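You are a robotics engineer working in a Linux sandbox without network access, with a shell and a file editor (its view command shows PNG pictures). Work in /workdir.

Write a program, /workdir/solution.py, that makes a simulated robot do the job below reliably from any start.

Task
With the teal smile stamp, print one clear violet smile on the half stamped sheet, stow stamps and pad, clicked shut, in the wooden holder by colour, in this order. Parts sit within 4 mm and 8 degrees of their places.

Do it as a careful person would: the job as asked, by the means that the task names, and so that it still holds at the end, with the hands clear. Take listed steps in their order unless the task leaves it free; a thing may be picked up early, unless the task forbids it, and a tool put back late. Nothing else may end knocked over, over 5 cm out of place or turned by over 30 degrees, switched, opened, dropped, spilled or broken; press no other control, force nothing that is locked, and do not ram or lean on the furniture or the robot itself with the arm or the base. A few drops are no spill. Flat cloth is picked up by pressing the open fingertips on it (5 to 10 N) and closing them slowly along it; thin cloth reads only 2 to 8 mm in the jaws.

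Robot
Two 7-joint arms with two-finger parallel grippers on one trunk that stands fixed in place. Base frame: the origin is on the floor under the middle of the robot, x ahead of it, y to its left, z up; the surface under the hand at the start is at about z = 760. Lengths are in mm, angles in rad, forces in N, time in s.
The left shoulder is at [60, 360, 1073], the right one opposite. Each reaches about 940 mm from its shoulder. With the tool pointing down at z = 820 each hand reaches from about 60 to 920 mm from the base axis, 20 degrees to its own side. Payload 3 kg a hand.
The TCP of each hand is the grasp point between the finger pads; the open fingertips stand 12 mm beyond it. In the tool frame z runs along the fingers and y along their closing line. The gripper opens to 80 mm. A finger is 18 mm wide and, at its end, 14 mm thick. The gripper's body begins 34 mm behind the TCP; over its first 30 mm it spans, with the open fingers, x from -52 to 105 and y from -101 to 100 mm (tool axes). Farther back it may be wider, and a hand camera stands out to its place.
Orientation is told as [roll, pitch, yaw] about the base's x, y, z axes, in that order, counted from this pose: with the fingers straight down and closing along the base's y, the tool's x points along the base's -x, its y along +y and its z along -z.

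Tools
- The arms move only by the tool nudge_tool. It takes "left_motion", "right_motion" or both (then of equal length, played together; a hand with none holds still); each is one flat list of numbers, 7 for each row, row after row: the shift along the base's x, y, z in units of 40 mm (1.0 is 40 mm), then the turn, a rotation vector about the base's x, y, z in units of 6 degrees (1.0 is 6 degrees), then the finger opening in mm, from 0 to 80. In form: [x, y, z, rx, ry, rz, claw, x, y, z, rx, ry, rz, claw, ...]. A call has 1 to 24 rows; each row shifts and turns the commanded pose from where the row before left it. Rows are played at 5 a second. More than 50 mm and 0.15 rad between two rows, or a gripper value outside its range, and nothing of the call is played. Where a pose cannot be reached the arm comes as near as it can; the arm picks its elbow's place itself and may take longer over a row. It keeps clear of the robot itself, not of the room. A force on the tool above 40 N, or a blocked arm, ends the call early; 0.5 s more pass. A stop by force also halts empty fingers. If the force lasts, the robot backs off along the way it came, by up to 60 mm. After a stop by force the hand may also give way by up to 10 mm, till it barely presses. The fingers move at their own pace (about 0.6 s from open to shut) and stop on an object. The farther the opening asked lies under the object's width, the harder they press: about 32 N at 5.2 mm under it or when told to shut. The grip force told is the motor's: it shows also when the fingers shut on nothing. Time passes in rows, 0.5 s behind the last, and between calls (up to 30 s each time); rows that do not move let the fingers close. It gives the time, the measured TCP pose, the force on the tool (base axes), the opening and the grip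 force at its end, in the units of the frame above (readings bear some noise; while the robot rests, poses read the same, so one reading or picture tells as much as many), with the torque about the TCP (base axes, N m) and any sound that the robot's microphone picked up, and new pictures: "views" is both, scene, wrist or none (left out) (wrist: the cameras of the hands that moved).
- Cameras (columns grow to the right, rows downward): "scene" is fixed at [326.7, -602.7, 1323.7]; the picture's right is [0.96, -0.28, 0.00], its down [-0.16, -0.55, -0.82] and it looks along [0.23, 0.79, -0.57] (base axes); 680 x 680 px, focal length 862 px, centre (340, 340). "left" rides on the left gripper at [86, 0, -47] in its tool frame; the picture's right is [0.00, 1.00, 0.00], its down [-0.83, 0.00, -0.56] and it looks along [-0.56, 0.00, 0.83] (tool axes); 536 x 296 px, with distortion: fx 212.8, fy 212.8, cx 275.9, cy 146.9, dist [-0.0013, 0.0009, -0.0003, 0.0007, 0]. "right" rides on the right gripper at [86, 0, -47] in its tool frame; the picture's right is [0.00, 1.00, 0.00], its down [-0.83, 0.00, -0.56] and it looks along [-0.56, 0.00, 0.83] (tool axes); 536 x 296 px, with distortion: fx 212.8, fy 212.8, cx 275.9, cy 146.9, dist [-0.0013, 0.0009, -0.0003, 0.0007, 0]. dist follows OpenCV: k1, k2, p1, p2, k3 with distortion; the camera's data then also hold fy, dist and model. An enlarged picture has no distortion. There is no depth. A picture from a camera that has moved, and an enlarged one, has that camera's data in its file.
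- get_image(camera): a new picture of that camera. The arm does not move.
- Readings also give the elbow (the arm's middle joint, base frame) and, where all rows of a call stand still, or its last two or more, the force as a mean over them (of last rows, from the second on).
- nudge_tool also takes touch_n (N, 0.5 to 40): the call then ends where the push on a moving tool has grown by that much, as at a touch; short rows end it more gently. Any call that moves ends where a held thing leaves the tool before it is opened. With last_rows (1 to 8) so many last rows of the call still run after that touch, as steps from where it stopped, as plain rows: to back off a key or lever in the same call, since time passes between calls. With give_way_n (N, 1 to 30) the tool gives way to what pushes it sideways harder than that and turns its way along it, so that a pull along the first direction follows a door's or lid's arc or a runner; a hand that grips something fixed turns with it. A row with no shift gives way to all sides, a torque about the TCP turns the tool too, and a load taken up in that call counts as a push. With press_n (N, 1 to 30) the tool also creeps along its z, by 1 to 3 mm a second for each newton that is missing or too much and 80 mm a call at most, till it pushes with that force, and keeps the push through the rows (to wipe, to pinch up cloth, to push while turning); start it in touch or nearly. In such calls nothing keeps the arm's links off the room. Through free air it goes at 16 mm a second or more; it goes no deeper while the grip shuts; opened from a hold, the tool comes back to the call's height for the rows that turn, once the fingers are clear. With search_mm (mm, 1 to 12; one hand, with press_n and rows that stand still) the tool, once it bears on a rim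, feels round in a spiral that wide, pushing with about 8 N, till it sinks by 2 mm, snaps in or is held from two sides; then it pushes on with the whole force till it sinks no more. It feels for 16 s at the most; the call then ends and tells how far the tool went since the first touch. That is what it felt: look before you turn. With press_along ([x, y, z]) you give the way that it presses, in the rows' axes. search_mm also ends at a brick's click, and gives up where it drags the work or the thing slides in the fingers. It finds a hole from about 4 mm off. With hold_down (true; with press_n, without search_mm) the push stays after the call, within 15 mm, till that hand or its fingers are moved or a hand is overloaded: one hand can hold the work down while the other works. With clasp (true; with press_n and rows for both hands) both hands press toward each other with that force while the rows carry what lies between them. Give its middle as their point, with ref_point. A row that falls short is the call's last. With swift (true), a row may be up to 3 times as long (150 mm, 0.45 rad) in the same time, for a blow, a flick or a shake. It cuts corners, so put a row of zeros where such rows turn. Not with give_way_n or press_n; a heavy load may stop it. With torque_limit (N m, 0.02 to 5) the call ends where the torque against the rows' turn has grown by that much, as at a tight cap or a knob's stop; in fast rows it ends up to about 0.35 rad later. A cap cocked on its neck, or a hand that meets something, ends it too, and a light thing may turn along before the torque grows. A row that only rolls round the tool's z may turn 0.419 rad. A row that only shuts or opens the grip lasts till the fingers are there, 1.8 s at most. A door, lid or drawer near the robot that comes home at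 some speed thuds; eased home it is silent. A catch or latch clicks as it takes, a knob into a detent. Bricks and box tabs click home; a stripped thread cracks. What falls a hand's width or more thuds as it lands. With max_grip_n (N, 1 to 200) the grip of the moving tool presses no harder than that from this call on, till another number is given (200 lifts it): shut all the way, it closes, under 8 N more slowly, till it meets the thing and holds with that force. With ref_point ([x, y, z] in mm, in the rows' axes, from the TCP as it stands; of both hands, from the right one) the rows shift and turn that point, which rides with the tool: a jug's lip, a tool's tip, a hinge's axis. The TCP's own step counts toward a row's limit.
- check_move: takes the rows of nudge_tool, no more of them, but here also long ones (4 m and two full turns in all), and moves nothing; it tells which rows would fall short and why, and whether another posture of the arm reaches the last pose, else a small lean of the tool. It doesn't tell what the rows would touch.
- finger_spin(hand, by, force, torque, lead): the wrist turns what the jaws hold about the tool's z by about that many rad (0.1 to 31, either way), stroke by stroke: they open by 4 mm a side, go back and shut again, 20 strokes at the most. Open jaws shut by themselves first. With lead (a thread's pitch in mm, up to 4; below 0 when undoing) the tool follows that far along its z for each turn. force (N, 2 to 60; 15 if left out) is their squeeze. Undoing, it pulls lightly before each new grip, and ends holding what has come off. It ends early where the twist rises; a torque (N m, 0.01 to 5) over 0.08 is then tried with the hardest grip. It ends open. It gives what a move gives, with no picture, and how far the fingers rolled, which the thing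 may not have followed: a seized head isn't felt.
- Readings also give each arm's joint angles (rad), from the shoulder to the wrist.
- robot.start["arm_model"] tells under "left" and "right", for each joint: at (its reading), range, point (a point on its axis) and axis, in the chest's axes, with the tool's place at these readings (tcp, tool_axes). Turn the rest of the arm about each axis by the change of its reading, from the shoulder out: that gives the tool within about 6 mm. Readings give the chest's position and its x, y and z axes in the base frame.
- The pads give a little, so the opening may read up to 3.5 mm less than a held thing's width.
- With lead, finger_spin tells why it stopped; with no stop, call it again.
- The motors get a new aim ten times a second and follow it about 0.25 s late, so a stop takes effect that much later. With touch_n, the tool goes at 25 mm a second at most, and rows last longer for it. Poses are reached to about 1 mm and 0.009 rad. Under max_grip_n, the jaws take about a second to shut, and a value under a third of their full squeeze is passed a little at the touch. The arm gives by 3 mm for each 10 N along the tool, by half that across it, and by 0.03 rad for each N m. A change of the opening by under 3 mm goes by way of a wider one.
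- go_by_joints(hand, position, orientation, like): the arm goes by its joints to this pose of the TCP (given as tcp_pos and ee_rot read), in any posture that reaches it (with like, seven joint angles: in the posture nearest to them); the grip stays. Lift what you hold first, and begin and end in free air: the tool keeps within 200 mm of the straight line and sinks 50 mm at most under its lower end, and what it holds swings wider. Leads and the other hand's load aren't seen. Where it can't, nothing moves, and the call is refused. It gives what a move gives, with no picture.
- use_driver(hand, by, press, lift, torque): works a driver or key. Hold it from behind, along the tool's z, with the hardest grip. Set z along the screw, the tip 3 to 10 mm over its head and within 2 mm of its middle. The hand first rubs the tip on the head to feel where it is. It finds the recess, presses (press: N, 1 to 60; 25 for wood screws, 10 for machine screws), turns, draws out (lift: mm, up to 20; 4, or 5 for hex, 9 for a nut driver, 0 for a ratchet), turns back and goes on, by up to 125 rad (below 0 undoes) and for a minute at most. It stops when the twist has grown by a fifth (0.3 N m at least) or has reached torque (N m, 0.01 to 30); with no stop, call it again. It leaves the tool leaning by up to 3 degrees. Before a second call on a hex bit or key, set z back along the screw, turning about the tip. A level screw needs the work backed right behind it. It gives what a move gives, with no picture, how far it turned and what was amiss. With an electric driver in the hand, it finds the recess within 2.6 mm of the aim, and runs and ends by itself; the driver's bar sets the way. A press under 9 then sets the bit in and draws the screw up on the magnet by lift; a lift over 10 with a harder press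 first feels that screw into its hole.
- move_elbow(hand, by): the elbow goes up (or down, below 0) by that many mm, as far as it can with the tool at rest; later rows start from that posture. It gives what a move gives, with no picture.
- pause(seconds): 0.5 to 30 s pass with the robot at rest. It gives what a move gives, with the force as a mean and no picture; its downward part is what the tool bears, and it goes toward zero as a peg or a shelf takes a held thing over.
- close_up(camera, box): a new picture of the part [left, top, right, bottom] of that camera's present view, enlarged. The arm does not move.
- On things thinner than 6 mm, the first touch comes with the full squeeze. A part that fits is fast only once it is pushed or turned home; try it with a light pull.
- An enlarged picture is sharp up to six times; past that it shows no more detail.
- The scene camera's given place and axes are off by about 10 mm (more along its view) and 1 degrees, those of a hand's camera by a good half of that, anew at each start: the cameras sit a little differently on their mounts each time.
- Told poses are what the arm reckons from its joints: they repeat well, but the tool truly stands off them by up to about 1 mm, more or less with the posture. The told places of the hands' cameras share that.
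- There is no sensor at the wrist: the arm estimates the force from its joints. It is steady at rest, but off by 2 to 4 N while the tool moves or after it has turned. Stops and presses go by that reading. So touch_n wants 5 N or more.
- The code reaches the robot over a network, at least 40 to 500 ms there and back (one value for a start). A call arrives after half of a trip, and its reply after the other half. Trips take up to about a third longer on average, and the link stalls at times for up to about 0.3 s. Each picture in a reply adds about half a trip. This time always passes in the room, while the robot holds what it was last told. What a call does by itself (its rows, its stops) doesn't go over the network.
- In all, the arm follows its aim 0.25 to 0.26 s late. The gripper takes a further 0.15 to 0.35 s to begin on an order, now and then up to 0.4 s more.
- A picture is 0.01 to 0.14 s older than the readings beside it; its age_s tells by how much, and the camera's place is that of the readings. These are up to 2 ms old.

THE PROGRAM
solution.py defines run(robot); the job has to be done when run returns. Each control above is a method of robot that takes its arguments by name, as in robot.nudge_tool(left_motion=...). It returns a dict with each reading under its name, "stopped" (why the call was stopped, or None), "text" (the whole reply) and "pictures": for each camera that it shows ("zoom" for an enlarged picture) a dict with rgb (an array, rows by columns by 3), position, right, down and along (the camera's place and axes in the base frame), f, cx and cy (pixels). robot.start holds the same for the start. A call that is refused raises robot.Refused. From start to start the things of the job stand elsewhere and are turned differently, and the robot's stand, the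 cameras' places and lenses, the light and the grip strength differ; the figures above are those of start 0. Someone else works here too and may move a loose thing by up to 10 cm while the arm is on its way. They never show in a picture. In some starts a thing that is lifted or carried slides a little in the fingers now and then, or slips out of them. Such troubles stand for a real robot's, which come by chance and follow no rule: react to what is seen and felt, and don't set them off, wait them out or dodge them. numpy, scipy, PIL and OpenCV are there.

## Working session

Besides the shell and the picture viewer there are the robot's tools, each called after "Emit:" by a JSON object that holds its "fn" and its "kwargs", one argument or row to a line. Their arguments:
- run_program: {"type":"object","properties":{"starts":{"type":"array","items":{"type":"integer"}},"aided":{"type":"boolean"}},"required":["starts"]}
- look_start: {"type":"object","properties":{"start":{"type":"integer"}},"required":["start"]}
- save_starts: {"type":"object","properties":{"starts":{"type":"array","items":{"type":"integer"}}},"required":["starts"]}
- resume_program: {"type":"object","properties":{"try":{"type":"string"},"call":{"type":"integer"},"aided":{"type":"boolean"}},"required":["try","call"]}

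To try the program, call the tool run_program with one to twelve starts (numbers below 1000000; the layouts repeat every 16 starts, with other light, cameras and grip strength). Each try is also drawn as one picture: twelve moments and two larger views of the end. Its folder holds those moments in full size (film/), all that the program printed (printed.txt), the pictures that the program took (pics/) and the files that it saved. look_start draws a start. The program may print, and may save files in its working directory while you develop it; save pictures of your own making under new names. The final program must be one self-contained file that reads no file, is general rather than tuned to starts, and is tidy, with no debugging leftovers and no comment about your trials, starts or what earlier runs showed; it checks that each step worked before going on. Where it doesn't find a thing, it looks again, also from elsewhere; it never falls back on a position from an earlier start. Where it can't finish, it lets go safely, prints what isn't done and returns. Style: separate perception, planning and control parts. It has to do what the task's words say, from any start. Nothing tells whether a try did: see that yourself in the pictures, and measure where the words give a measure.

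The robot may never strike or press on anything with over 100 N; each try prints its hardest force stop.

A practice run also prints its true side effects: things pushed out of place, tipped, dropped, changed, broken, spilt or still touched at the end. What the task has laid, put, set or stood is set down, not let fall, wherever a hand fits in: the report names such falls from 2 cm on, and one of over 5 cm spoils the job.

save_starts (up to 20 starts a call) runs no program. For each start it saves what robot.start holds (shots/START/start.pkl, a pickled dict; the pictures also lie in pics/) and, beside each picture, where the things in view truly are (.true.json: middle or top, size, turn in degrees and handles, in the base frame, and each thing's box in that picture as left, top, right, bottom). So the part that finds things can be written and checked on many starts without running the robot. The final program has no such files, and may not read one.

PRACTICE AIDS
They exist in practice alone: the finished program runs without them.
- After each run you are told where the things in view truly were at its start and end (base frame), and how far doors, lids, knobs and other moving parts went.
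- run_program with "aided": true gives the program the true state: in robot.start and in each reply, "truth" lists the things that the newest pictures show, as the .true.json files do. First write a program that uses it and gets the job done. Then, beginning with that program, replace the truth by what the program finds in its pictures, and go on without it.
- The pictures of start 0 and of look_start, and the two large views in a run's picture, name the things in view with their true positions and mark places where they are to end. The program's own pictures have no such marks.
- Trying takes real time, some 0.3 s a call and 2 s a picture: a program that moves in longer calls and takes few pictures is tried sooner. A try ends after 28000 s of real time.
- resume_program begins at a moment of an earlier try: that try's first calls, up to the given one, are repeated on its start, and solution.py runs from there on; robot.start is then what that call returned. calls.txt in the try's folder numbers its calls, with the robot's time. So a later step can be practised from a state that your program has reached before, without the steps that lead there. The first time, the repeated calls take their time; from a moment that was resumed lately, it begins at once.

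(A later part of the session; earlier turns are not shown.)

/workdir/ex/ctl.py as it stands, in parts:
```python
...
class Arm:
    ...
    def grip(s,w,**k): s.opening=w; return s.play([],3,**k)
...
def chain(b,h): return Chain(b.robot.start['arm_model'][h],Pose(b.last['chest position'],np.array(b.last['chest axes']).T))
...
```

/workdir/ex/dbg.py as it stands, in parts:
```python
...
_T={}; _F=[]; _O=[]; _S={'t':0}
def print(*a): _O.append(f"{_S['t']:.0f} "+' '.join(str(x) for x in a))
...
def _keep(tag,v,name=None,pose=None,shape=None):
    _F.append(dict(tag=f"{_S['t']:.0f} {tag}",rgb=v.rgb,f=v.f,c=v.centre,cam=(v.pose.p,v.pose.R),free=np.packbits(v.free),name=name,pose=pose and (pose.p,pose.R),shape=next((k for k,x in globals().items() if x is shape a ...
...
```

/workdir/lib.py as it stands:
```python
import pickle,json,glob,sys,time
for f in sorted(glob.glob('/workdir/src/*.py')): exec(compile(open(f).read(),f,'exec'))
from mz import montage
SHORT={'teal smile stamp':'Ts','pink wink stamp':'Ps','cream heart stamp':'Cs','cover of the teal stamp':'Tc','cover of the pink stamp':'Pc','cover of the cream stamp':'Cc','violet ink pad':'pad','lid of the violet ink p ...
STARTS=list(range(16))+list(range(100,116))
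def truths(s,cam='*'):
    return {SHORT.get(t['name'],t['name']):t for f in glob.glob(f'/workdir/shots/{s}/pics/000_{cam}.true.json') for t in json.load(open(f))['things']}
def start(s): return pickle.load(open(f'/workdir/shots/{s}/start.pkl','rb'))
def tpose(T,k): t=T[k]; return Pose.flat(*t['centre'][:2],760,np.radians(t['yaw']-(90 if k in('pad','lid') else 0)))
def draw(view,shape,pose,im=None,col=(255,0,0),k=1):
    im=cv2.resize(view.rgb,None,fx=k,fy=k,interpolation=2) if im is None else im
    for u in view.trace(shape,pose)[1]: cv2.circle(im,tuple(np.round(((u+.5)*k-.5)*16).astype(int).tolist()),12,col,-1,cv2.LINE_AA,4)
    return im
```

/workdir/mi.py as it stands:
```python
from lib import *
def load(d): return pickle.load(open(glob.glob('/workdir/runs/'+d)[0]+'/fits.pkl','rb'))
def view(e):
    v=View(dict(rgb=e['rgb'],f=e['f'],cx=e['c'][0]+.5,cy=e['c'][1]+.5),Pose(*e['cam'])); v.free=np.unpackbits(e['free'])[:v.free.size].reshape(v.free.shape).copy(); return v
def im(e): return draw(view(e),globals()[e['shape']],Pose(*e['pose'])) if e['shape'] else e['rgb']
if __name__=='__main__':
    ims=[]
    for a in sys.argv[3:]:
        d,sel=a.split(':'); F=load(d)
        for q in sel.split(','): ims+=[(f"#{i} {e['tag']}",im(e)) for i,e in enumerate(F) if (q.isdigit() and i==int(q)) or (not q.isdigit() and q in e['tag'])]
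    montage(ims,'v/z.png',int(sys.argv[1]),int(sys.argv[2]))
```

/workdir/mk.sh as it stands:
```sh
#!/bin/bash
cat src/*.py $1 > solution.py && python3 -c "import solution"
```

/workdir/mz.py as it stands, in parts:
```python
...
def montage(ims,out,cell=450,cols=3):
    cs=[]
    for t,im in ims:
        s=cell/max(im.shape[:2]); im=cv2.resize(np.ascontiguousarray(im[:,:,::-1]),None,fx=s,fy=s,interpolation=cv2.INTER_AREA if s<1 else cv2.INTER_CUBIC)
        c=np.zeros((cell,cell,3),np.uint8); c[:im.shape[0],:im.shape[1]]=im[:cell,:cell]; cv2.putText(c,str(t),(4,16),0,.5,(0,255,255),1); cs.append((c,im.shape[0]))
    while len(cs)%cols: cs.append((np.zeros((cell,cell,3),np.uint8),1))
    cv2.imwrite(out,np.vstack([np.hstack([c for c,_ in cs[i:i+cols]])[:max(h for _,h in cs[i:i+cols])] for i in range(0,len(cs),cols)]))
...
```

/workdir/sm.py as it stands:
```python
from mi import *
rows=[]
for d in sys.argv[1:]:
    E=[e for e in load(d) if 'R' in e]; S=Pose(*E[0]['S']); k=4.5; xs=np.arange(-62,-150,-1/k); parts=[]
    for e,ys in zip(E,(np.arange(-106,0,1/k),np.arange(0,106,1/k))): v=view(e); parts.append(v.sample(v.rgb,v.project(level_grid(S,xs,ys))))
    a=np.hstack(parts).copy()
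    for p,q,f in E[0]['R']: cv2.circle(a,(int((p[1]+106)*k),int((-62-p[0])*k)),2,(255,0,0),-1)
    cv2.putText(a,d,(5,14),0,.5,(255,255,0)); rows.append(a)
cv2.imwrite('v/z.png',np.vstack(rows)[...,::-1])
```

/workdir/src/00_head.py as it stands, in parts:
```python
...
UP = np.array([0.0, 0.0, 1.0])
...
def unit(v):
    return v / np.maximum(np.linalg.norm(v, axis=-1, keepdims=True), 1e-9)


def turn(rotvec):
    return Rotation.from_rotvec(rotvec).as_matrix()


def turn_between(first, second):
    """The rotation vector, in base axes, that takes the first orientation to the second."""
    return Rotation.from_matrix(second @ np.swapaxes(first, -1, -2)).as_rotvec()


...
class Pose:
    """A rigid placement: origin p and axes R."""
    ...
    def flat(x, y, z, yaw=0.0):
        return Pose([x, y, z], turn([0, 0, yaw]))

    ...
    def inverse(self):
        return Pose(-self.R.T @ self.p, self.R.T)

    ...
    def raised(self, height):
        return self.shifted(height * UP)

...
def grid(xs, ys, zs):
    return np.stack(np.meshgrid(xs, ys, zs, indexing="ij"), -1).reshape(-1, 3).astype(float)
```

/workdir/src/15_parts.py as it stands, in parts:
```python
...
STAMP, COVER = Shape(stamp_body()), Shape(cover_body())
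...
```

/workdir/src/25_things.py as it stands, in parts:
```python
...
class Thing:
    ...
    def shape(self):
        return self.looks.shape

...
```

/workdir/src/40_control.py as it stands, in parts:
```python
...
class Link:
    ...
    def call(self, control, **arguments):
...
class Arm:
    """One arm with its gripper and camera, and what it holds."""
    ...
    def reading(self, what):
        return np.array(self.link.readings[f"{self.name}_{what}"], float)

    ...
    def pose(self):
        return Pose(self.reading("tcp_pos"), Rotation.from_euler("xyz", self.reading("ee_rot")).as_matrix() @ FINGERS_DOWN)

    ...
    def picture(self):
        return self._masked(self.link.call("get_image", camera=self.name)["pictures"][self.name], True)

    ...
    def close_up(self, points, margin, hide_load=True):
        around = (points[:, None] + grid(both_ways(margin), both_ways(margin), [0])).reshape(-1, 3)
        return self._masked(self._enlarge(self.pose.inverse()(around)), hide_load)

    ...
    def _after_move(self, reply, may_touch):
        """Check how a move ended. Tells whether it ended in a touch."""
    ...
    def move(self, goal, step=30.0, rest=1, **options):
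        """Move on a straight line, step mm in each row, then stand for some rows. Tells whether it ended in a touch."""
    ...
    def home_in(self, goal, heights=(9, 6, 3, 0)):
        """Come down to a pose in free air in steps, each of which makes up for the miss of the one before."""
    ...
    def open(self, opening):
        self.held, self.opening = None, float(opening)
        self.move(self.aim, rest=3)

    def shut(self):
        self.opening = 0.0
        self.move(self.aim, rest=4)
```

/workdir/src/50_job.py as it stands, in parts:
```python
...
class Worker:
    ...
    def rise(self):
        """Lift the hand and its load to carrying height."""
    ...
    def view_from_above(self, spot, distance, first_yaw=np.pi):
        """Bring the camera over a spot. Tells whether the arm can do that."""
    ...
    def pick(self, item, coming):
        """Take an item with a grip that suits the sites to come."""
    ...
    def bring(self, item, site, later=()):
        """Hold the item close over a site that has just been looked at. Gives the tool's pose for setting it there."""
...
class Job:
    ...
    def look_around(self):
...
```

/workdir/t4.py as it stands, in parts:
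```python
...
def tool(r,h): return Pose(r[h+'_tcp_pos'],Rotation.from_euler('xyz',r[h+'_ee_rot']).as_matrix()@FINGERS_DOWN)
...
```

Emit:
{"fn": "run_program", "kwargs": {
  "starts": [1,5,6,9],
  "aided": true
}}

```text
start 1: the program ran to its end; ended at 330 s after 257 calls; force stops 0; side effects: teal stamp is still touched; picture: runs/032_start1/film.png
truly, at the start (base frame, mm): teal smile stamp middle [789.0, -122.0, 780.0], turned -82.0 degrees; half stamped sheet middle [723.0, -391.0, 760.0], its own corners [[563.0, -305.0, 760.0], [589.0, -514.0, 760.0], [884.0, -477.0, 760.0], [858.0, -269.0, 761.0]], 100% lying open; wooden stamp holder middle [762.0, 31.0, 774.0], turned -88.0 degrees; violet ink pad middle [658.0, -233.0, 766.0], turned -78.0 degrees; cover of the teal stamp middle [657.0, -111.0, 763.0], turned -172.0 degrees; cover of the pink stamp middle [630.0, -20.0, 763.0], turned 22.0 degrees; cover of the cream stamp middle [596.0, -127.0, 763.0], turned 77.0 degrees; lid of the violet ink pad middle [798.0, -207.0, 766.0], turned -108.0 degrees; pink wink stamp middle [705.0, -128.0, 780.0], turned 40.0 degrees; cream heart stamp middle [889.0, -113.0, 780.0], turned 9.0 degrees
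truly, at the end (base frame, mm): teal smile stamp middle [633.0, -396.0, 952.0], turned 66.0 degrees; half stamped sheet middle [738.0, -380.0, 760.0], its own corners [[579.0, -293.0, 760.0], [603.0, -501.0, 760.0], [898.0, -467.0, 760.0], [874.0, -259.0, 761.0]], 100% lying open; wooden stamp holder middle [762.0, 31.0, 774.0], turned -88.0 degrees; violet ink pad middle [667.0, -230.0, 766.0], turned -78.0 degrees; cover of the teal stamp middle [657.0, -111.0, 763.0], turned -172.0 degrees; cover of the pink stamp middle [630.0, -20.0, 763.0], turned 22.0 degrees; cover of the cream stamp middle [596.0, -127.0, 763.0], turned 77.0 degrees; lid of the violet ink pad middle [798.0, -207.0, 766.0], turned -108.0 degrees; pink wink stamp middle [705.0, -128.0, 780.0], turned 40.0 degrees; cream heart stamp middle [889.0, -113.0, 780.0], turned 9.0 degrees
330 cpu 4

start 5: the program ran to its end; ended at 350 s after 264 calls; force stops 0; side effects: stamped sheet was pushed out of place; teal stamp is still touched; picture: runs/032_start5/film.png
truly, at the start (base frame, mm): teal smile stamp middle [774.0, 39.0, 780.0], turned -96.0 degrees; half stamped sheet middle [673.0, -241.0, 760.0], its own corners [[513.0, -155.0, 760.0], [539.0, -364.0, 760.0], [834.0, -327.0, 760.0], [808.0, -119.0, 761.0]], 100% lying open; wooden stamp holder middle [726.0, 191.0, 774.0], turned -103.0 degrees; violet ink pad middle [614.0, -74.0, 766.0], turned -123.0 degrees; cover of the teal stamp middle [563.0, 37.0, 763.0], turned -91.0 degrees; cover of the pink stamp middle [571.0, 243.0, 763.0], turned -42.0 degrees; cover of the cream stamp middle [575.0, 113.0, 763.0], turned -94.0 degrees; lid of the violet ink pad middle [762.0, -59.0, 766.0], turned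 -76.0 degrees; pink wink stamp middle [616.0, 32.0, 780.0], turned -85.0 degrees; cream heart stamp middle [838.0, 41.0, 780.0], turned 149.0 degrees
truly, at the end (base frame, mm): teal smile stamp middle [620.0, -372.0, 949.0], turned -121.0 degrees; half stamped sheet middle [705.0, -314.0, 760.0], its own corners [[524.0, -337.0, 760.0], [666.0, -492.0, 760.0], [885.0, -291.0, 760.0], [743.0, -136.0, 761.0]], 100% lying open; wooden stamp holder middle [726.0, 191.0, 774.0], turned -103.0 degrees; violet ink pad middle [626.0, -67.0, 766.0], turned -123.0 degrees; cover of the teal stamp middle [563.0, 37.0, 763.0], turned -91.0 degrees; cover of the pink stamp middle [571.0, 243.0, 763.0], turned -42.0 degrees; cover of the cream stamp middle [575.0, 113.0, 763.0], turned -94.0 degrees; lid of the violet ink pad middle [762.0, -59.0, 766.0], turned -76.0 degrees; pink wink stamp middle [616.0, 32.0, 780.0], turned -85.0 degrees; cream heart stamp middle [838.0, 41.0, 780.0], turned 149.0 degrees
350 cpu 6

start 6: the program ran to its end; ended at 358 s after 256 calls; force stops 0; side effects: teal stamp is still touched; picture: runs/032_start6/film.png
truly, at the start (base frame, mm): teal smile stamp middle [732.0, 11.0, 780.0], turned -92.0 degrees; half stamped sheet middle [673.0, -241.0, 760.0], its own corners [[513.0, -155.0, 760.0], [539.0, -364.0, 760.0], [834.0, -327.0, 760.0], [808.0, -119.0, 761.0]], 100% lying open; wooden stamp holder middle [763.0, 157.0, 774.0], turned -47.0 degrees; violet ink pad middle [583.0, -57.0, 766.0], turned -92.0 degrees; cover of the teal stamp middle [568.0, 40.0, 763.0], turned -104.0 degrees; cover of the pink stamp middle [586.0, 256.0, 763.0], turned 118.0 degrees; cover of the cream stamp middle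 [595.0, 121.0, 763.0], turned -109.0 degrees; lid of the violet ink pad middle [786.0, -68.0, 766.0], turned -105.0 degrees; pink wink stamp middle [669.0, 25.0, 780.0], turned -5.0 degrees; cream heart stamp middle [828.0, 12.0, 780.0], turned 94.0 degrees
truly, at the end (base frame, mm): teal smile stamp middle [588.0, -260.0, 956.0], turned 70.0 degrees; half stamped sheet middle [693.0, -246.0, 760.0], its own corners [[529.0, -168.0, 760.0], [565.0, -375.0, 760.0], [858.0, -323.0, 760.0], [822.0, -117.0, 761.0]], 100% lying open; wooden stamp holder middle [763.0, 157.0, 774.0], turned -47.0 degrees; violet ink pad middle [593.0, -51.0, 766.0], turned -92.0 degrees; cover of the teal stamp middle [568.0, 40.0, 763.0], turned -104.0 degrees; cover of the pink stamp middle [586.0, 256.0, 763.0], turned 118.0 degrees; cover of the cream stamp middle [595.0, 121.0, 763.0], turned -109.0 degrees; lid of the violet ink pad middle [786.0, -68.0, 766.0], turned -105.0 degrees; pink wink stamp middle [669.0, 25.0, 780.0], turned -5.0 degrees; cream heart stamp middle [828.0, 12.0, 780.0], turned 94.0 degrees
357 cpu 4

start 9: the program ran to its end; ended at 63 s after 57 calls; force stops 0; side effects: none; picture: runs/032_start9/film.png
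truly, at the start (base frame, mm): teal smile stamp middle [749.0, -72.0, 780.0], turned -93.0 degrees; half stamped sheet middle [673.0, -341.0, 760.0], its own corners [[513.0, -255.0, 760.0], [539.0, -464.0, 760.0], [834.0, -427.0, 760.0], [808.0, -219.0, 761.0]], 100% lying open; wooden stamp holder middle [754.0, 50.0, 774.0], turned -104.0 degrees; violet ink pad middle [589.0, -144.0, 766.0], turned -93.0 degrees; cover of the teal stamp middle [605.0, -57.0, 763.0], turned -157.0 degrees; cover of the pink stamp middle [600.0, 99.0, 763.0], turned -25.0 degrees; cover of the cream stamp middle [557.0, 15.0, 763.0], turned 106.0 degrees; lid of the violet ink pad middle [735.0, -144.0, 766.0], turned -90.0 degrees; pink wink stamp middle [669.0, -74.0, 780.0], turned -53.0 degrees; cream heart stamp middle [873.0, -50.0, 780.0], turned 173.0 degrees
truly, at the end (base frame, mm): teal smile stamp middle [599.0, -373.0, 780.0], turned -59.0 degrees; half stamped sheet middle [673.0, -341.0, 760.0], its own corners [[513.0, -256.0, 760.0], [539.0, -464.0, 760.0], [834.0, -427.0, 760.0], [808.0, -219.0, 761.0]], 100% lying open; wooden stamp holder middle [754.0, 50.0, 774.0], turned -104.0 degrees; violet ink pad middle [590.0, -144.0, 766.0], turned -93.0 degrees; cover of the teal stamp middle [605.0, -57.0, 763.0], turned -157.0 degrees; cover of the pink stamp middle [600.0, 99.0, 763.0], turned -25.0 degrees; cover of the cream stamp middle [557.0, 15.0, 763.0], turned 106.0 degrees; lid of the violet ink pad middle [735.0, -144.0, 766.0], turned -90.0 degrees; pink wink stamp middle [669.0, -74.0, 780.0], turned -53.0 degrees; cream heart stamp middle [873.0, -50.0, 780.0], turned 173.0 degrees
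53 !! STOP nudge_tool stopped in row 7 (right hand): the held thing left the tool; the commanded pose is now the measured one | 54 the teal stamp slipped out of the fingers | 62 cpu 4
```

```bash
cd /workdir; for s in 1 5 6 9; do grep -vE "see|NOT|press|mount|corner" runs/032_start$s/out.txt | cut -c1-190 | tr -d ',[]' | sed 's/\.0 / /g; s/  */ /g'; done; python3 sm.py 032_start1 032_start5 032_start6 032_start9
```

```text
9 grip teal stamp ('right' 0 0 0 31 3)
54 dab N ink z -0 0.12 -0.36 | -0.08 0.08 0 F0 -0 > -0.2 -0.2 0 F 1 -1 10 d 1.8 -0.3 -0.2
73 dab N ink z -0.3 -0.04 -0.2 | 0.2 0.04 0 F0 -1 > -0.04 0.04 0 F 1 0 7 d 0.9 0.2 -0.1
91 dab N ink z -0.2 -0.08 -0.08 | 0.04 0.04 0 F0 1 > -0.04 -0.2 0 F -2 -2 8 d 1.4 0.2 -0.2
109 dab N ink z -0.2 -0 0 | -0 0 0 F0 -1 > 0 -0.16 0 F -0 -0 9 d 1.5 -0.1 -0.2
131 dab R ink z -0.2 0.08 -0.08 | 0.08 -0.08 0 F0 -1 > -0.08 -0.08 0 F -1 0 8 d 0.6 0.4 -0.3
153 dab R ink z -0.1 0.04 -0.12 | -0.2 -0.12 0 F0 2 > -0.12 -0.28 0 F -3 -0 8 d 1.1 -0.1 -0.4
175 dab R ink z -0.3 -0.08 -0.08 | 0.16 -0.16 0 F0 1 > 0.2 -0.36 0 F -1 1 9 d 1.5 -0.2 -0.3
197 dab R ink z -0.3 -0 -0.16 | -0.24 -0 0 F0 -1 > 0.04 -0.2 0 F 0 1 8 d 1.6 -0 -0.5 MOVED -6.8 -3.8
219 dab R ink z -0.3 0.04 -0.2 | -0.04 -0.04 0 F0 0 > -0.2 -0.28 0 F -1 0 9 d 1.6 -0.7 -0.5
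240 dab S ink z -0.3 0.04 -0.53 drop 1.9 pre 0.3 | 0 -0 1 F0 2 > 0.08 -0.24 0 F -0 1 7 d 0.7 -0.1 -0.1 MOVED -10.3 -7.5
260 dab S ink z 0.1 -0.08 -0.24 drop 1.9 pre 0 | 0 -0 0 F0 0 > -0.04 -0.12 0 F -3 3 8 d 1.4 -0.2 0.3 MOVED 1. -0.1
281 dab S ink z 0.3 -0.04 -0.28 drop 2.2 pre 0 | -0 -0 0 F0 0 > 0.12 -0.2 0 F -1 -1 9 d 1.2 0.1 -0.3
301 dab S ink z -0.1 -0 -0.08 drop 2.5 pre 0 | -0 -0 0 F0 -0 > -0.12 -0.28 1 F -2 -2 10 d 0.6 0 0.2
321 dab S ink z 0.2 -0.57 -0.32 drop 2.2 pre 0 | -0 0 0 F0 -1 > 0 -0.16 0 F -1 -0 9 d 1.1 -0.1 0.2
330 cpu 4
22 grip teal stamp ('right' -12 1 0 32 3)
65 dab N ink z -0.3 -0.08 -0.1 | 0.16 0.19 1 F0 0 > -0.04 0.11 1 F -2 0 10 d 0.5 0.1 -0.3 MOVED -17.5 53.8
83 dab N ink z -0.3 -0.09 -0.53 | 0.1 -0.08 1 F0 0 > -0.05 -0.33 1 F -0 0 8 d 0.5 0 -0.4 MOVED -1.5 61. 
102 dab N ink z -0.4 -0.38 -0.1 | -0.09 0.21 1 F0 -1 > -0.16 -0.06 1 F -2 0 9 d 1.6 -0 -0.5 MOVED -0.1 7.8
120 dab N ink z -0.3 -0.36 -0.15 | -0.06 -0.15 0 F0 1 > -0.15 -0.37 0 F -0 -2 9 d 1.8 0.2 -0.3 MOVED 1.1 2.3
143 dab R ink z -0.4 0.05 0.02 | -0.1 -0.04 0 F0 -0 > -0.06 -0.15 0 F -0 0 8 d 1 0 -0.2
166 dab R ink z -0.4 0.1 -0.08 | 0.58 0.05 0 F0 -0 > 0.58 -0.07 0 F -2 -0 8 d 1.2 0.4 -0.3 MOVED 7.1 5.5
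188 dab R ink z -0.6 -0.22 -0.21 | -0.21 -0.09 0 F0 -1 > -0.09 -0.22 0 F -1 -0 8 d 1.4 0.5 -0.4
211 dab R ink z -0.1 0.04 -0.11 | -0.04 0.11 0 F0 -0 > 0.04 -0.11 0 F -0 1 8 d 1.3 -0.1 -0.3
235 dab R ink z -0.1 0.1 -0.08 | -0.08 -0.1 0 F0 -0 > -0.08 -0.1 0 F -1 -2 8 d 1 0.2 -0.1 MOVED -0.9 1. 
256 dab S ink z -0 -0.02 -0.25 drop 1.8 pre 0 | 0 -0 0 F0 0 > 0.09 -0.21 0 F -0 0 8 d 2 -0.1 0.4 MOVED -1.6 0.9
279 dab S ink z 0.2 0.04 -0.11 drop 1.7 pre 0 | -0 0 0 F0 -1 > 0.04 -0.11 0 F -2 0 10 d 1.5 -0.1 0.1
300 dab S ink z -0 0.37 -0.16 drop 2 pre 0 | -0 0 0 F0 1 > 0.04 -0.11 0 F -1 -2 8 d 1.2 0.1 0.4
321 dab S ink z 0.3 0.24 0.16 drop 1.4 pre 0 | 0 -0 0 F0 -0 > 0.04 -0.11 0 F -0 2 8 d 1 0.3 -0 MOVED -2.5 0.1
342 dab S ink z 0.2 0.11 0.48 drop 1.7 pre 0 | -0 -0 0 F0 0 > 0.04 -0.11 0 F 2 -0 7 d 0.7 -0.4 0.3
350 cpu 6
8 grip teal stamp ('right' 0 0 0 31 3)
58 dab N ink z -0.7 0.21 0 | 0.03 -0.16 0 F0 -1 > 0.08 -0.19 0 F -0 2 8 d 1.1 -0.2 -0.6
78 dab N ink z -0.5 0.08 -0.19 | -0.17 -0.16 0 F0 -0 > -0.06 -0.3 0 F -1 0 10 d 1.1 -0.1 -0.4
97 dab N ink z -0.3 0.21 -0.21 | -0.3 0.07 1 F0 0 > -0.22 -0.13 0 F -0 0 8 d 1 0.1 -0.3
117 dab N ink z -0.1 -0.06 -0.3 | 0.19 0.49 1 F0 2 > 0.25 0.17 1 F -2 -1 8 d 1 0.2 -0.5 MOVED -16.7 12.3
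140 dab R ink z -0.3 0.1 -0.06 | -0.11 -0.06 0 F0 -1 > -0.08 -0.22 0 F -1 -4 8 d 1 0.5 -0.4
164 dab R ink z -0.5 -0 -0.21 | -0 -0 0 F0 1 > -0 -0.21 0 F -1 1 10 d 1.4 0.9 -0.4
189 dab R ink z -0.2 0.16 0.03 | -0.05 0.03 0 F0 -0 > 0.03 -0.16 0 F -1 0 9 d 1.6 0.6 -0.5 MOVED -0.8 0.1
212 dab R ink z -0.3 0.1 -0.06 | 0.05 -0.03 0 F0 -1 > -0 -0.21 0 F 1 -1 8 d 1.3 0.5 -0.4
239 dab R ink z -0.5 0.16 0.03 | 0.06 0.1 0 F0 1 > 0.08 -0.19 0 F -0 -0 7 d 1.5 0.1 -0.3 MOVED -0.6 -0.8
261 dab S ink z -0.6 0.32 0.06 drop 1.9 pre 0 | -0 0 0 F0 -0 > -0.03 -0.25 0 F -1 1 7 d 1.4 0.1 0.1 MOVED -0.6 0.8
285 dab S ink z 0.4 0.05 -0.45 drop 1.5 pre 0 | 0 0 0 F0 -0 > 0.06 -0.11 0 F -3 1 10 d 1.4 0 0.3
307 dab S ink z 0.4 -0.09 0.06 drop 1.4 pre 0 | -0 -0 0 F0 -1 > 0.06 -0.11 0 F -3 -1 9 d 1.5 0.6 0.2 MOVED -0.9 -0.6
329 dab S ink z 0.1 0 0 drop 1.7 pre 0 | -0 -0 0 F0 1 > 0.03 -0.16 0 F -2 0 8 d 0.9 0.3 -0.1
350 dab S ink z 0.1 0.25 0.17 drop 2.4 pre 0 | 0 0 0 F0 -2 > 0.08 -0.19 0 F -3 1 8 d 1.9 0.8 0.1
357 cpu 4
7 grip teal stamp ('right' 0 0 0 31 3)
51 dab N ink z 0.1 -0.28 -0.38 | 0.15 0.06 0 F0 -1 > 0.13 0.01 0 F -1 1 8 d 1.4 -0.2 -0.3
53 !! STOP nudge_tool stopped in row 7 (right hand): the held thing left the tool; the commanded pose is now the measured one
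54 the teal stamp slipped out of the fingers
62 cpu 4
```

View /workdir/v/z.png

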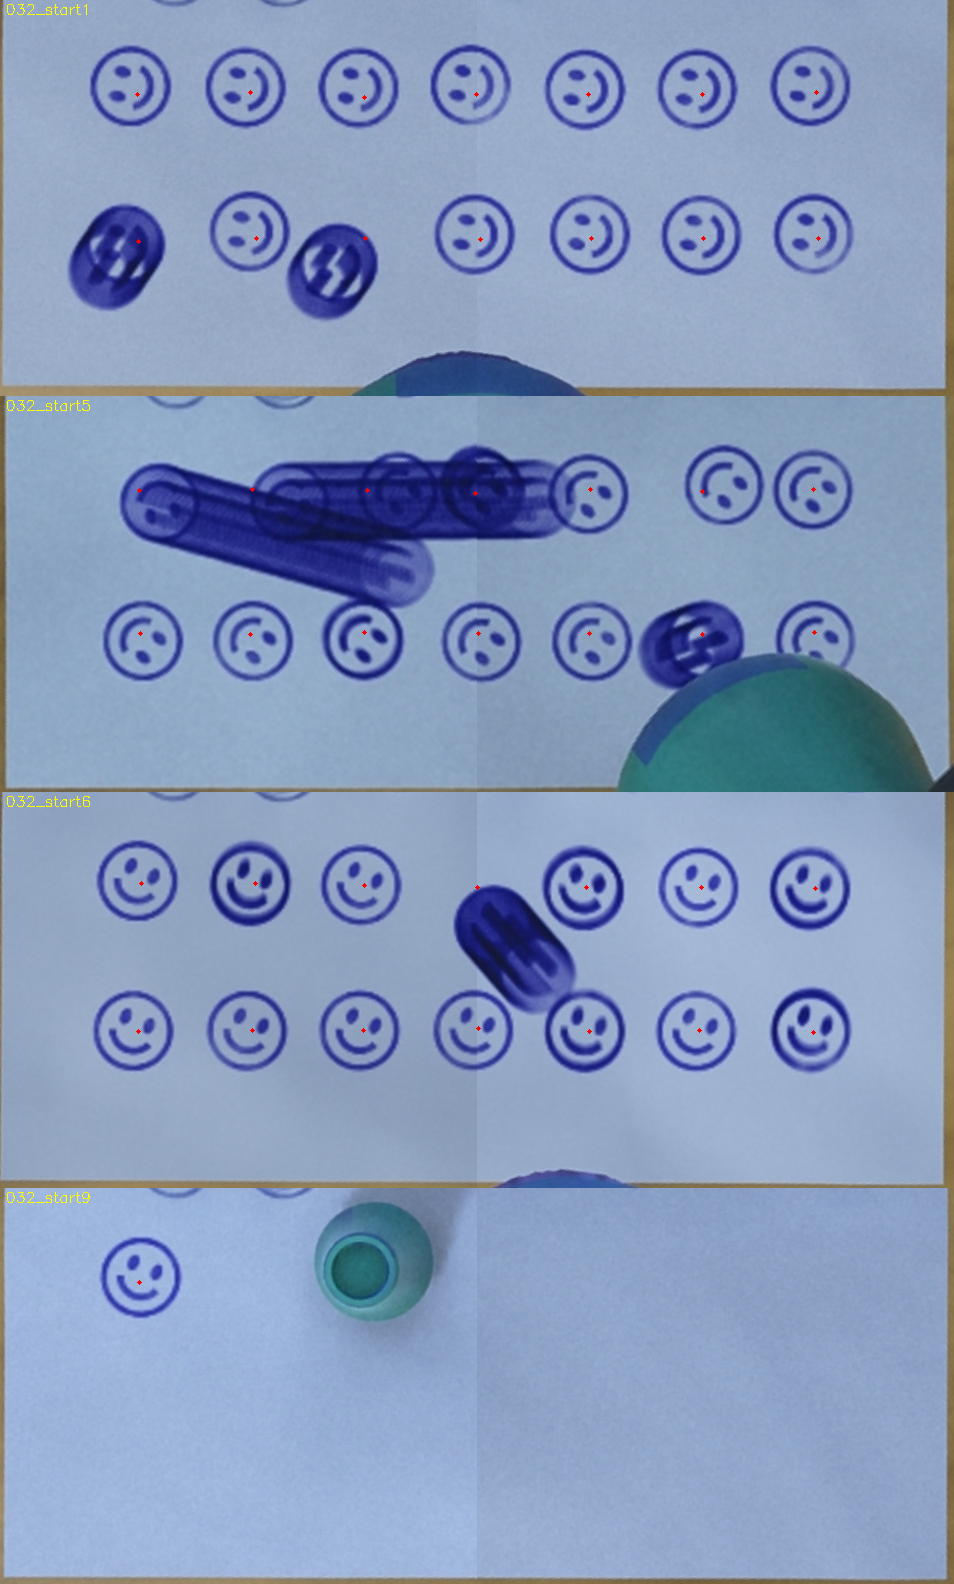

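```bash
cd /workdir && cat > ex/e13.py <<'E'
def _sheet():
    t=_T['sheet']; c=np.array(t['own_corners'],float); a=(c[2]+c[3]-c[0]-c[1]); b=c[0]+c[3]-c[1]-c[2]; a=a*297+np.array([b[1],-b[0],0])*210; return Pose.flat(*c.mean(0)[:2],760,np.arctan2(a[1],a[0])),c
def _lean(arm): return np.round(np.degrees(np.cross(UP,(arm.pose@arm.grip).R[:,2]))[:2],1).tolist()
def _regrip(arm,z):
    arm.opening=arm.width+7; arm.move(arm.aim,rest=2); arm.move(arm.aim.raised(z-(arm.pose@arm.grip).p[2])); arm.shut(); at=arm.pose@arm.grip; arm.grip=arm.pose.inverse()@Pose.flat(*at.p[:2],z,at.yaw)
def _up(arm): arm.move(arm.aim.raised(30),18,rest=2); arm.aim=arm.pose
def _level(arm,goal):
    shift,twist=np.zeros(3),np.zeros(3)
    for n,h in enumerate([10,6,3,0]+[7,3,0]*4):
        arm.move(Pose(goal.p+h*UP+shift,turn(twist)@goal.R),5); e=turn_between(arm.pose.R,goal.R)
        if h==0 and np.linalg.norm(e[:2])<0.0025: break
        if h!=7: shift+=0.5*(goal.p+h*UP-arm.pose.p); twist+=0.5*e
    return n
def _rows(arm,rows,**k): arm._after_move(arm.link.call('nudge_tool',**{arm.name+'_motion':[float(v) for s,t in rows for v in (*s/40,*np.degrees(t)/6,0)]},**k),False)
def _run(robot):
    plan=PLAN(round(robot.start['left_tcp_pos'][0]))
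    job=Job(robot); w=job.worker; job.things.remove(job.stamps['cream']); job.look_around(); st=job.stamps['teal']; st.grips=[(p*5,g) for p,g in st.grips]; w.check_grip=lambda: True
    v=w.planner.visit; w.planner.visit=lambda a,*k: v(a,*k) if a=='right' else None
    job.spots=np.array([[-100.,0,0]]); R=[]; arm=w.arm; Z=np.zeros(3)
    for i,(x,y,mode,rx,ry) in enumerate(plan):
      try:
        if arm.held is None:
            if _T['teal stamp']['tilt']>5: break
            st.pose=Pose([*_T['teal stamp']['centre'][:2],760]); w.pick(st,[job.ink_site]); tool,_=w.bring(st,job.ink_site); R0=turn((tool@arm.grip).yaw*UP); RT=tool.R; G=arm.grip
        slid=(arm.pose@arm.grip)([0,0,20])[2]-_T['teal stamp']['centre'][2]
        if slid>2: arm.grip=arm.pose.inverse()@(arm.pose@arm.grip).raised(-slid); print('slid',slid)
        t=Pose(np.r_[_T['pad']['centre'][:2],772.]-RT@arm.grip.p,RT); r=unit((t.p-arm.chain.shoulder)*[1,1,0]); way=-UP-.33*r
        arm.move(t.raised(12),45,rest=0); arm.home_in(t.raised(1.2),(4,0))
        arm.grip=Pose(G.p,arm.grip.R); _regrip(arm,772.); _rows(arm,[(2.5*way,Z)]*2+[(Z,Z)]+[(-2.5*way,Z)]*2); arm.move(arm.aim.raised(20),20,rest=0)
        S,c0=_sheet(); t=Pose(S([x,y,0]),turn(np.radians([rx,ry,0]))@R0)@arm.grip.inverse()
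        if np.linalg.norm(S.p-job.sheet.pose.p)>130 or _T['teal stamp']['tilt']>5: break
        arm.move(t.raised(22),45,rest=0); n=_level(arm,t.raised(2)); r=unit((t.p-arm.chain.shoulder)*[1,1,0]); way=-UP-.33*r; pitch=np.radians(.05)*np.cross(UP,r)
        at=arm.pose@arm.grip; a=S.inverse()(at.p)[:2]; gap=at.p[2]-760; L=f"{n} {_lean(arm)} {_T['teal stamp']['tilt']}"
        if mode[0] in 'PQ':
            if mode[0]=='P': way=-UP
            _rows(arm,[(Z,Z)]*4,press_n=mode[1],press_along=unit(way).tolist()); L+=f" > {_lean(arm)} F {arm.reading('ft_force').round().tolist()} d {np.round((arm.pose@arm.grip).p-at.p-gap*way,1).tolist()}"
            _rows(arm,[(-7*way,Z),(20*UP,Z),(Z,Z),(Z,Z)]); arm.aim=arm.pose
        else:
            _,d,k=mode; _rows(arm,[(gap*way,Z)]+[(d/k*way,d/k*pitch)]*k+[(-(d+2)*way,-d*pitch),(20*UP,Z),(Z,Z),(Z,Z)]); arm.aim=arm.pose
        b=_sheet()[0].inverse()(S([*a,0]))[:2]; R.append((a,b,mode))
        print('   dab',*mode,L,*(('MOVED',np.round(b-a,1)) if np.linalg.norm(b-a)>1 else ()))
        if _sheet()[1][:,2].max()>765: print('   stuck',_sheet()[1][:,2].max()); break
      except Trouble as t:
        print(t)
        try: arm.open(60)
        except Trouble: pass
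    w.view_from_above(_sheet()[0]([-110,0,0]),280,np.pi); S=_sheet()[0]
    for y in(-52,52): _keep('smile',arm.close_up(S(grid([-150,-60],[y-55,y+55],[0])),2)); _F[-1].update(R=R,S=(S.p,S.R))
E
cat > ex/p.py <<'E'
def PLAN(k):
    T=[(0,0)]+[(a*u,a*v) for a in(.35,.6) for u,v in((1,0),(-1,0),(0,1),(0,-1))]
    return [(x,-88+22*i,m,*t) for i,t in enumerate(T) for x,m in((-73,('P',8)),(-94,('Q',8)),(-115,('D',3.5,2)),(-136,('D',7,2)))]
E
./mk.sh "ex/dbg.py ex/e13.py ex/p.py"
```

```text
(no output)
```

Emit:
{"fn": "run_program", "kwargs": {
  "starts": [1,6,9],
  "aided": true
}}

```text
start 1: the program ran to its end; ended at 129 s after 108 calls; force stops 0; side effects: teal stamp is still touched; picture: runs/033_start1/film.png
truly, at the start (base frame, mm): teal smile stamp middle [789.0, -122.0, 780.0], turned -82.0 degrees; half stamped sheet middle [723.0, -391.0, 760.0], its own corners [[563.0, -305.0, 760.0], [589.0, -514.0, 760.0], [884.0, -477.0, 760.0], [858.0, -269.0, 761.0]], 100% lying open; wooden stamp holder middle [762.0, 31.0, 774.0], turned -88.0 degrees; violet ink pad middle [658.0, -233.0, 766.0], turned -78.0 degrees; cover of the teal stamp middle [657.0, -111.0, 763.0], turned -172.0 degrees; cover of the pink stamp middle [630.0, -20.0, 763.0], turned 22.0 degrees; cover of the cream stamp middle [596.0, -127.0, 763.0], turned 77.0 degrees; lid of the violet ink pad middle [798.0, -207.0, 766.0], turned -108.0 degrees; pink wink stamp middle [705.0, -128.0, 780.0], turned 40.0 degrees; cream heart stamp middle [889.0, -113.0, 780.0], turned 9.0 degrees
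truly, at the end (base frame, mm): teal smile stamp middle [590.0, -399.0, 954.0], turned 46.0 degrees; half stamped sheet middle [721.0, -402.0, 760.0], its own corners [[552.0, -334.0, 760.0], [601.0, -539.0, 761.0], [890.0, -470.0, 760.0], [841.0, -265.0, 761.0]], 100% lying open; wooden stamp holder middle [762.0, 31.0, 774.0], turned -88.0 degrees; violet ink pad middle [658.0, -233.0, 766.0], turned -78.0 degrees; cover of the teal stamp middle [657.0, -111.0, 763.0], turned -172.0 degrees; cover of the pink stamp middle [630.0, -20.0, 763.0], turned 22.0 degrees; cover of the cream stamp middle [596.0, -127.0, 763.0], turned 77.0 degrees; lid of the violet ink pad middle [798.0, -207.0, 766.0], turned -108.0 degrees; pink wink stamp middle [705.0, -128.0, 780.0], turned 40.0 degrees; cream heart stamp middle [889.0, -113.0, 780.0], turned 9.0 degrees
128 cpu 3

start 6: the program ran to its end; ended at 183 s after 141 calls; force stops 0; side effects: teal stamp is still touched; picture: runs/033_start6/film.png
truly, at the start (base frame, mm): teal smile stamp middle [732.0, 11.0, 780.0], turned -92.0 degrees; half stamped sheet middle [673.0, -241.0, 760.0], its own corners [[513.0, -155.0, 760.0], [539.0, -364.0, 760.0], [834.0, -327.0, 760.0], [808.0, -119.0, 761.0]], 100% lying open; wooden stamp holder middle [763.0, 157.0, 774.0], turned -47.0 degrees; violet ink pad middle [583.0, -57.0, 766.0], turned -92.0 degrees; cover of the teal stamp middle [568.0, 40.0, 763.0], turned -104.0 degrees; cover of the pink stamp middle [586.0, 256.0, 763.0], turned 118.0 degrees; cover of the cream stamp middle [595.0, 121.0, 763.0], turned -109.0 degrees; lid of the violet ink pad middle [786.0, -68.0, 766.0], turned -105.0 degrees; pink wink stamp middle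 [669.0, 25.0, 780.0], turned -5.0 degrees; cream heart stamp middle [828.0, 12.0, 780.0], turned 94.0 degrees
truly, at the end (base frame, mm): teal smile stamp middle [563.0, -272.0, 955.0], turned 57.0 degrees; half stamped sheet middle [673.0, -258.0, 760.0], its own corners [[511.0, -176.0, 760.0], [542.0, -384.0, 760.0], [835.0, -340.0, 760.0], [805.0, -132.0, 761.0]], 100% lying open; wooden stamp holder middle [763.0, 157.0, 774.0], turned -47.0 degrees; violet ink pad middle [582.0, -57.0, 766.0], turned -92.0 degrees; cover of the teal stamp middle [568.0, 40.0, 763.0], turned -104.0 degrees; cover of the pink stamp middle [586.0, 256.0, 763.0], turned 118.0 degrees; cover of the cream stamp middle [595.0, 121.0, 763.0], turned -109.0 degrees; lid of the violet ink pad middle [786.0, -68.0, 766.0], turned -105.0 degrees; pink wink stamp middle [669.0, 25.0, 780.0], turned -5.0 degrees; cream heart stamp middle [828.0, 12.0, 780.0], turned 94.0 degrees
182 cpu 4

start 9: the program ran to its end; ended at 58 s after 55 calls; force stops 0; side effects: teal stamp is still touched; picture: runs/033_start9/film.png
truly, at the start (base frame, mm): teal smile stamp middle [749.0, -72.0, 780.0], turned -93.0 degrees; half stamped sheet middle [673.0, -341.0, 760.0], its own corners [[513.0, -255.0, 760.0], [539.0, -464.0, 760.0], [834.0, -427.0, 760.0], [808.0, -219.0, 761.0]], 100% lying open; wooden stamp holder middle [754.0, 50.0, 774.0], turned -104.0 degrees; violet ink pad middle [589.0, -144.0, 766.0], turned -93.0 degrees; cover of the teal stamp middle [605.0, -57.0, 763.0], turned -157.0 degrees; cover of the pink stamp middle [600.0, 99.0, 763.0], turned -25.0 degrees; cover of the cream stamp middle [557.0, 15.0, 763.0], turned 106.0 degrees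; lid of the violet ink pad middle [735.0, -144.0, 766.0], turned -90.0 degrees; pink wink stamp middle [669.0, -74.0, 780.0], turned -53.0 degrees; cream heart stamp middle [873.0, -50.0, 780.0], turned 173.0 degrees
truly, at the end (base frame, mm): teal smile stamp middle [542.0, -350.0, 952.0], turned 56.0 degrees; half stamped sheet middle [668.0, -345.0, 760.0], its own corners [[506.0, -263.0, 760.0], [537.0, -471.0, 760.0], [830.0, -427.0, 760.0], [800.0, -219.0, 761.0]], 100% lying open; wooden stamp holder middle [754.0, 50.0, 774.0], turned -104.0 degrees; violet ink pad middle [589.0, -144.0, 766.0], turned -93.0 degrees; cover of the teal stamp middle [605.0, -57.0, 763.0], turned -157.0 degrees; cover of the pink stamp middle [600.0, 99.0, 763.0], turned -25.0 degrees; cover of the cream stamp middle [557.0, 15.0, 763.0], turned 106.0 degrees; lid of the violet ink pad middle [735.0, -144.0, 766.0], turned -90.0 degrees; pink wink stamp middle [669.0, -74.0, 780.0], turned -53.0 degrees; cream heart stamp middle [873.0, -50.0, 780.0], turned 173.0 degrees
57 cpu 4
```

```bash
cd /workdir; for s in 1 6 9; do grep -vE "see|NOT|press|mount|corner" runs/033_start$s/out.txt | cut -c1-120 | tr -d ',[]' | sed 's/\.0 / /g; s/  */ /g; s/^[0-9]* dab//'; done; python3 sm.py 033_start1 033_start6 033_start9
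```

```text
9 grip teal stamp ('right' 0 0 0 31 2)
 P 8 3 0 -0 0 > 0 -0.3 F -2 -0 9 d 1.6 0 -0.5
 Q 8 3 -0 0 0 > -0.1 -0.2 F 1 -2 8 d -0.3 0.8 -0.4 MOVED 1.7 -1.2
 D 3.5 2 9 0.1 -0.1 0 MOVED 4.3 -2.8
 D 7 2 6 -0 0.1 0 MOVED 2.2 -0.8
124 stuck 782.0
128 cpu 3
8 grip teal stamp ('right' 0 0 0 31 2)
 P 8 3 0 0 0 > 0.1 -0.1 F -2 2 7 d 0.8 0.2 -0.5 MOVED -3.2 3.3
 Q 8 3 -0 -0 0 > -0 -0.1 F 2 -2 8 d 0.3 -0.1 -0.3
 D 3.5 2 15 0.2 0 0
 D 7 2 6 0 -0 0
 P 8 15 0.4 0.2 1 > 0.4 -0 F -1 1 9 d 0.5 0 -0.8 MOVED -17.2 15.6
176 stuck 785.0
182 cpu 4
7 grip teal stamp ('right' 0 0 0 31 2)
 P 8 3 -0.1 0 0 > -0 -0.1 F -2 1 6 d 0.3 -0.2 -0.5 MOVED -0.1 2.1
51 stuck 796.0
57 cpu 4
```

```bash
cd /workdir && python3 mi.py 536 2 033_start1:smile 033_start6:smile 033_start9:smile && cp v/z.png v/y.png && python3 sm.py 033_start1 033_start6 033_start9 && python3 -c "
import cv2
a=cv2.imread('v/z.png'); import numpy as np
h=a.shape[0]//3
cv2.imwrite('v/z.png',np.hstack([a[i*h:(i+1)*h,:330] for i in range(3)]))"
```

```text
(no output)
```

View /workdir/v/z.png

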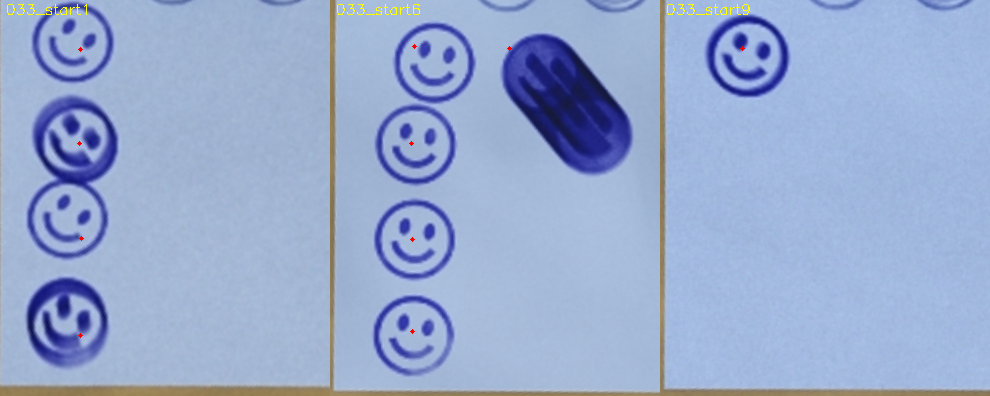

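```bash
cd /workdir && python3 - <<'E'
from mi import *
print(truths(0)['Ts']); print(truths(0)['pad'])
F=load('017_start1')
H=[(i,e) for i,e in enumerate(F) if 'held teal' in e['tag']]
print(H[2][1]['truth']['teal stamp'],H[2][1]['rgb'].shape,H[2][1]['f'])
montage([(str(i),e['rgb']) for i,e in H[:4]],'v/z.png',536,2)
E
```

```text
{'name': 'teal smile stamp', 'centre': [705.0, 24.0, 780.0], 'size': [26.0, 25.0, 40.0], 'yaw': -113.0, 'tilt': 0, 'foot_top_z': [760.0, 800.0], 'box': [181, 179, 195, 195]}
{'name': 'violet ink pad', 'centre': [518.0, -92.0, 766.0], 'size': [64.0, 95.0, 12.0], 'yaw': 100.0, 'tilt': 0, 'foot_top_z': [760.0, 772.0], 'box': [75, 85, 136, 135]}
{'name': 'teal smile stamp', 'centre': [620.0, -365.0, 956.0], 'size': [26.0, 25.0, 40.0], 'yaw': 165.0, 'tilt': 0, 'foot_top_z': [936.0, 976.0]} (294, 536, 3) 490.4
```

View /workdir/v/z.png

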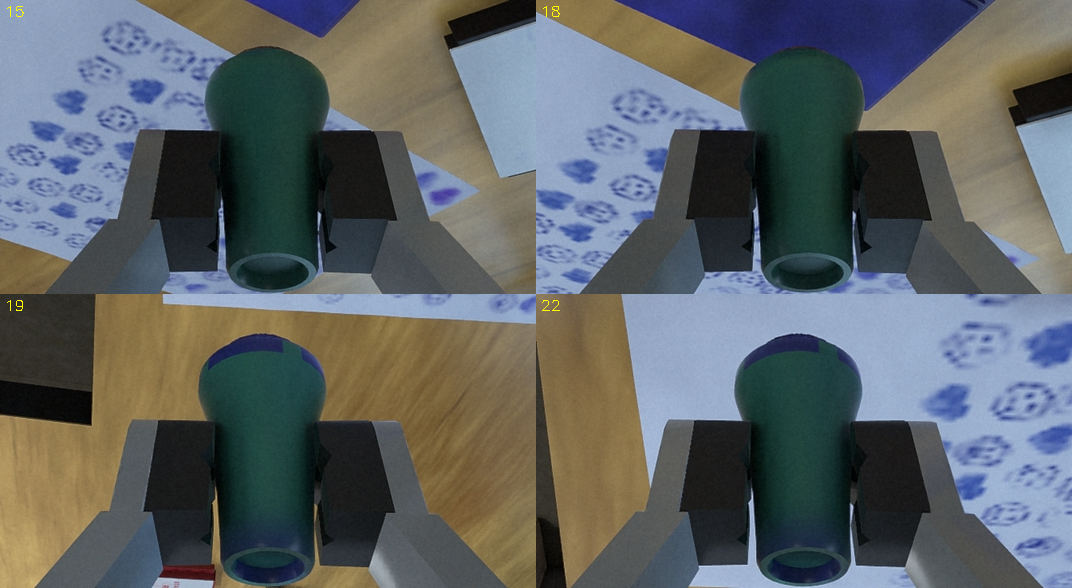

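```bash
cd /workdir && python3 - <<'E'
s=open('ex/e13.py').read()
s=s[:s.index('def _run')]+'''def _snap(arm,tag):
    v=arm.close_up(arm.pose(_S['G'](STAMP.hull)),1,hide_load=False); v.pose=arm.mount; _keep(tag,v); _F[-1].update(tool=(arm.pose.p,arm.pose.R),width=arm.width,G=(_S['G'].p,_S['G'].R))
_shut=Arm.shut
def _shut2(arm): _snap(arm,'ref'); _shut(arm); _snap(arm,'shut')
Arm.shut=_shut2
def _run(robot):
    plan=PLAN(round(robot.start['left_tcp_pos'][0]))
    job=Job(robot); w=job.worker; job.things.remove(job.stamps['cream']); job.look_around(); st=job.stamps['teal']; st.grips=st.grips[:1]; _S['G']=st.grips[0][1]; w.check_grip=lambda: True
    v=w.planner.visit; w.planner.visit=lambda a,*k: v(a,*k) if a=='right' else None
    job.spots=np.array([[-100.,0,0]]); R=[]; arm=w.arm; Z=np.zeros(3); home=job.sheet.pose([-80,-190,0])
    for i,(x,y,mode,rx,ry) in enumerate(plan):
      try:
        if i%3==0 and arm.held:
            t=Pose(home-RT@arm.grip.p,RT); arm.move(t.raised(20),45,rest=0); arm.move(t.raised(.3),8); arm.open(36); w.rise(); arm.picture()
        if arm.held is None:
            if _T['teal stamp']['tilt']>5: break
            st.pose=Pose([*_T['teal stamp']['centre'][:2],760]); w.pick(st,[job.ink_site]); _snap(arm,'lifted'); tool,_=w.bring(st,job.ink_site); R0=turn((tool@arm.grip).yaw*UP); RT=tool.R; _snap(arm,'carried')
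        slid=(arm.pose@arm.grip)([0,0,20])[2]-_T['teal stamp']['centre'][2]
        if slid>2: arm.grip=arm.pose.inverse()@(arm.pose@arm.grip).raised(-slid); print('slid',slid)
        t=Pose(np.r_[_T['pad']['centre'][:2],772.]-RT@arm.grip.p,RT); r=unit((t.p-arm.chain.shoulder)*[1,1,0]); way=-UP-.33*r
        arm.move(t.raised(12),45,rest=0); arm.home_in(t.raised(1.2),(4,0))
        _rows(arm,[(2.5*way,Z)]*2+[(Z,Z)]+[(-2.5*way,Z)]*2); arm.move(arm.aim.raised(20),20,rest=0)
        S,c0=_sheet(); t=Pose(S([x,y,0]),turn(np.radians([rx,ry,0]))@R0)@arm.grip.inverse()
        if np.linalg.norm(S.p-job.sheet.pose.p)>70 or _T['teal stamp']['tilt']>5: break
        arm.move(t.raised(22),45,rest=0); n=_level(arm,t.raised(2)); r=unit((t.p-arm.chain.shoulder)*[1,1,0]); way=-UP-.33*r; pitch=np.radians(.05)*np.cross(UP,r); _snap(arm,'over')
        at=arm.pose@arm.grip; a=S.inverse()(at.p)[:2]; gap=at.p[2]-760; L=f"{n} {_lean(arm)} {_T['teal stamp']['tilt']}"
        if mode[0] in 'PQ':
            if mode[0]=='P': way=-UP
            _rows(arm,[(Z,Z)]*4,press_n=mode[1],press_along=unit(way).tolist()); L+=f" > {_lean(arm)} F {arm.reading('ft_force').round().tolist()} d {np.round((arm.pose@arm.grip).p-at.p-gap*way,1).tolist()}"; _snap(arm,'pressed')
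            _rows(arm,[(-7*way,Z),(20*UP,Z),(Z,Z),(Z,Z)]); arm.aim=arm.pose
        else:
            _,d,k=mode; _rows(arm,[(gap*way,Z)]+[(d/k*way,d/k*pitch)]*k+[(-(d+2)*way,-d*pitch),(20*UP,Z),(Z,Z),(Z,Z)]); arm.aim=arm.pose
        b=_sheet()[0].inverse()(S([*a,0]))[:2]; R.append((a,b,mode)); _F[-1].update(moved=b-a,mode=mode,up=_sheet()[1][:,2].max())
        print('   dab',*mode,L,*(('MOVED',np.round(b-a,1)) if np.linalg.norm(b-a)>1 else ()))
        for k in range(6):
            if _T['sheet']['top_z']<765: break
            print('   stuck',_T['sheet']['top_z']); arm.link.call('pause',seconds=1) if k<3 else arm.move(arm.aim.raised(25),25); arm.picture()
        else: break
      except Trouble as t:
        print(t)
        try: arm.open(60)
        except Trouble: pass
    w.view_from_above(_sheet()[0]([-110,0,0]),280,np.pi); S=_sheet()[0]
    for y in(-52,52): _keep('smile',arm.close_up(S(grid([-150,-60],[y-55,y+55],[0])),2)); _F[-1].update(R=R,S=(S.p,S.R))
'''
open('ex/e14.py','w').write(s)
E
cat > ex/p.py <<'E'
def PLAN(k):
    return [(x,-66+22*i,m,0,0) for i in range(7) for x,m in((-80,('P',8)),(-101,('Q',8)),(-122,('D',3.5,2)))]
E
./mk.sh "ex/dbg.py ex/e14.py ex/p.py"
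```

```text
(no output)
```

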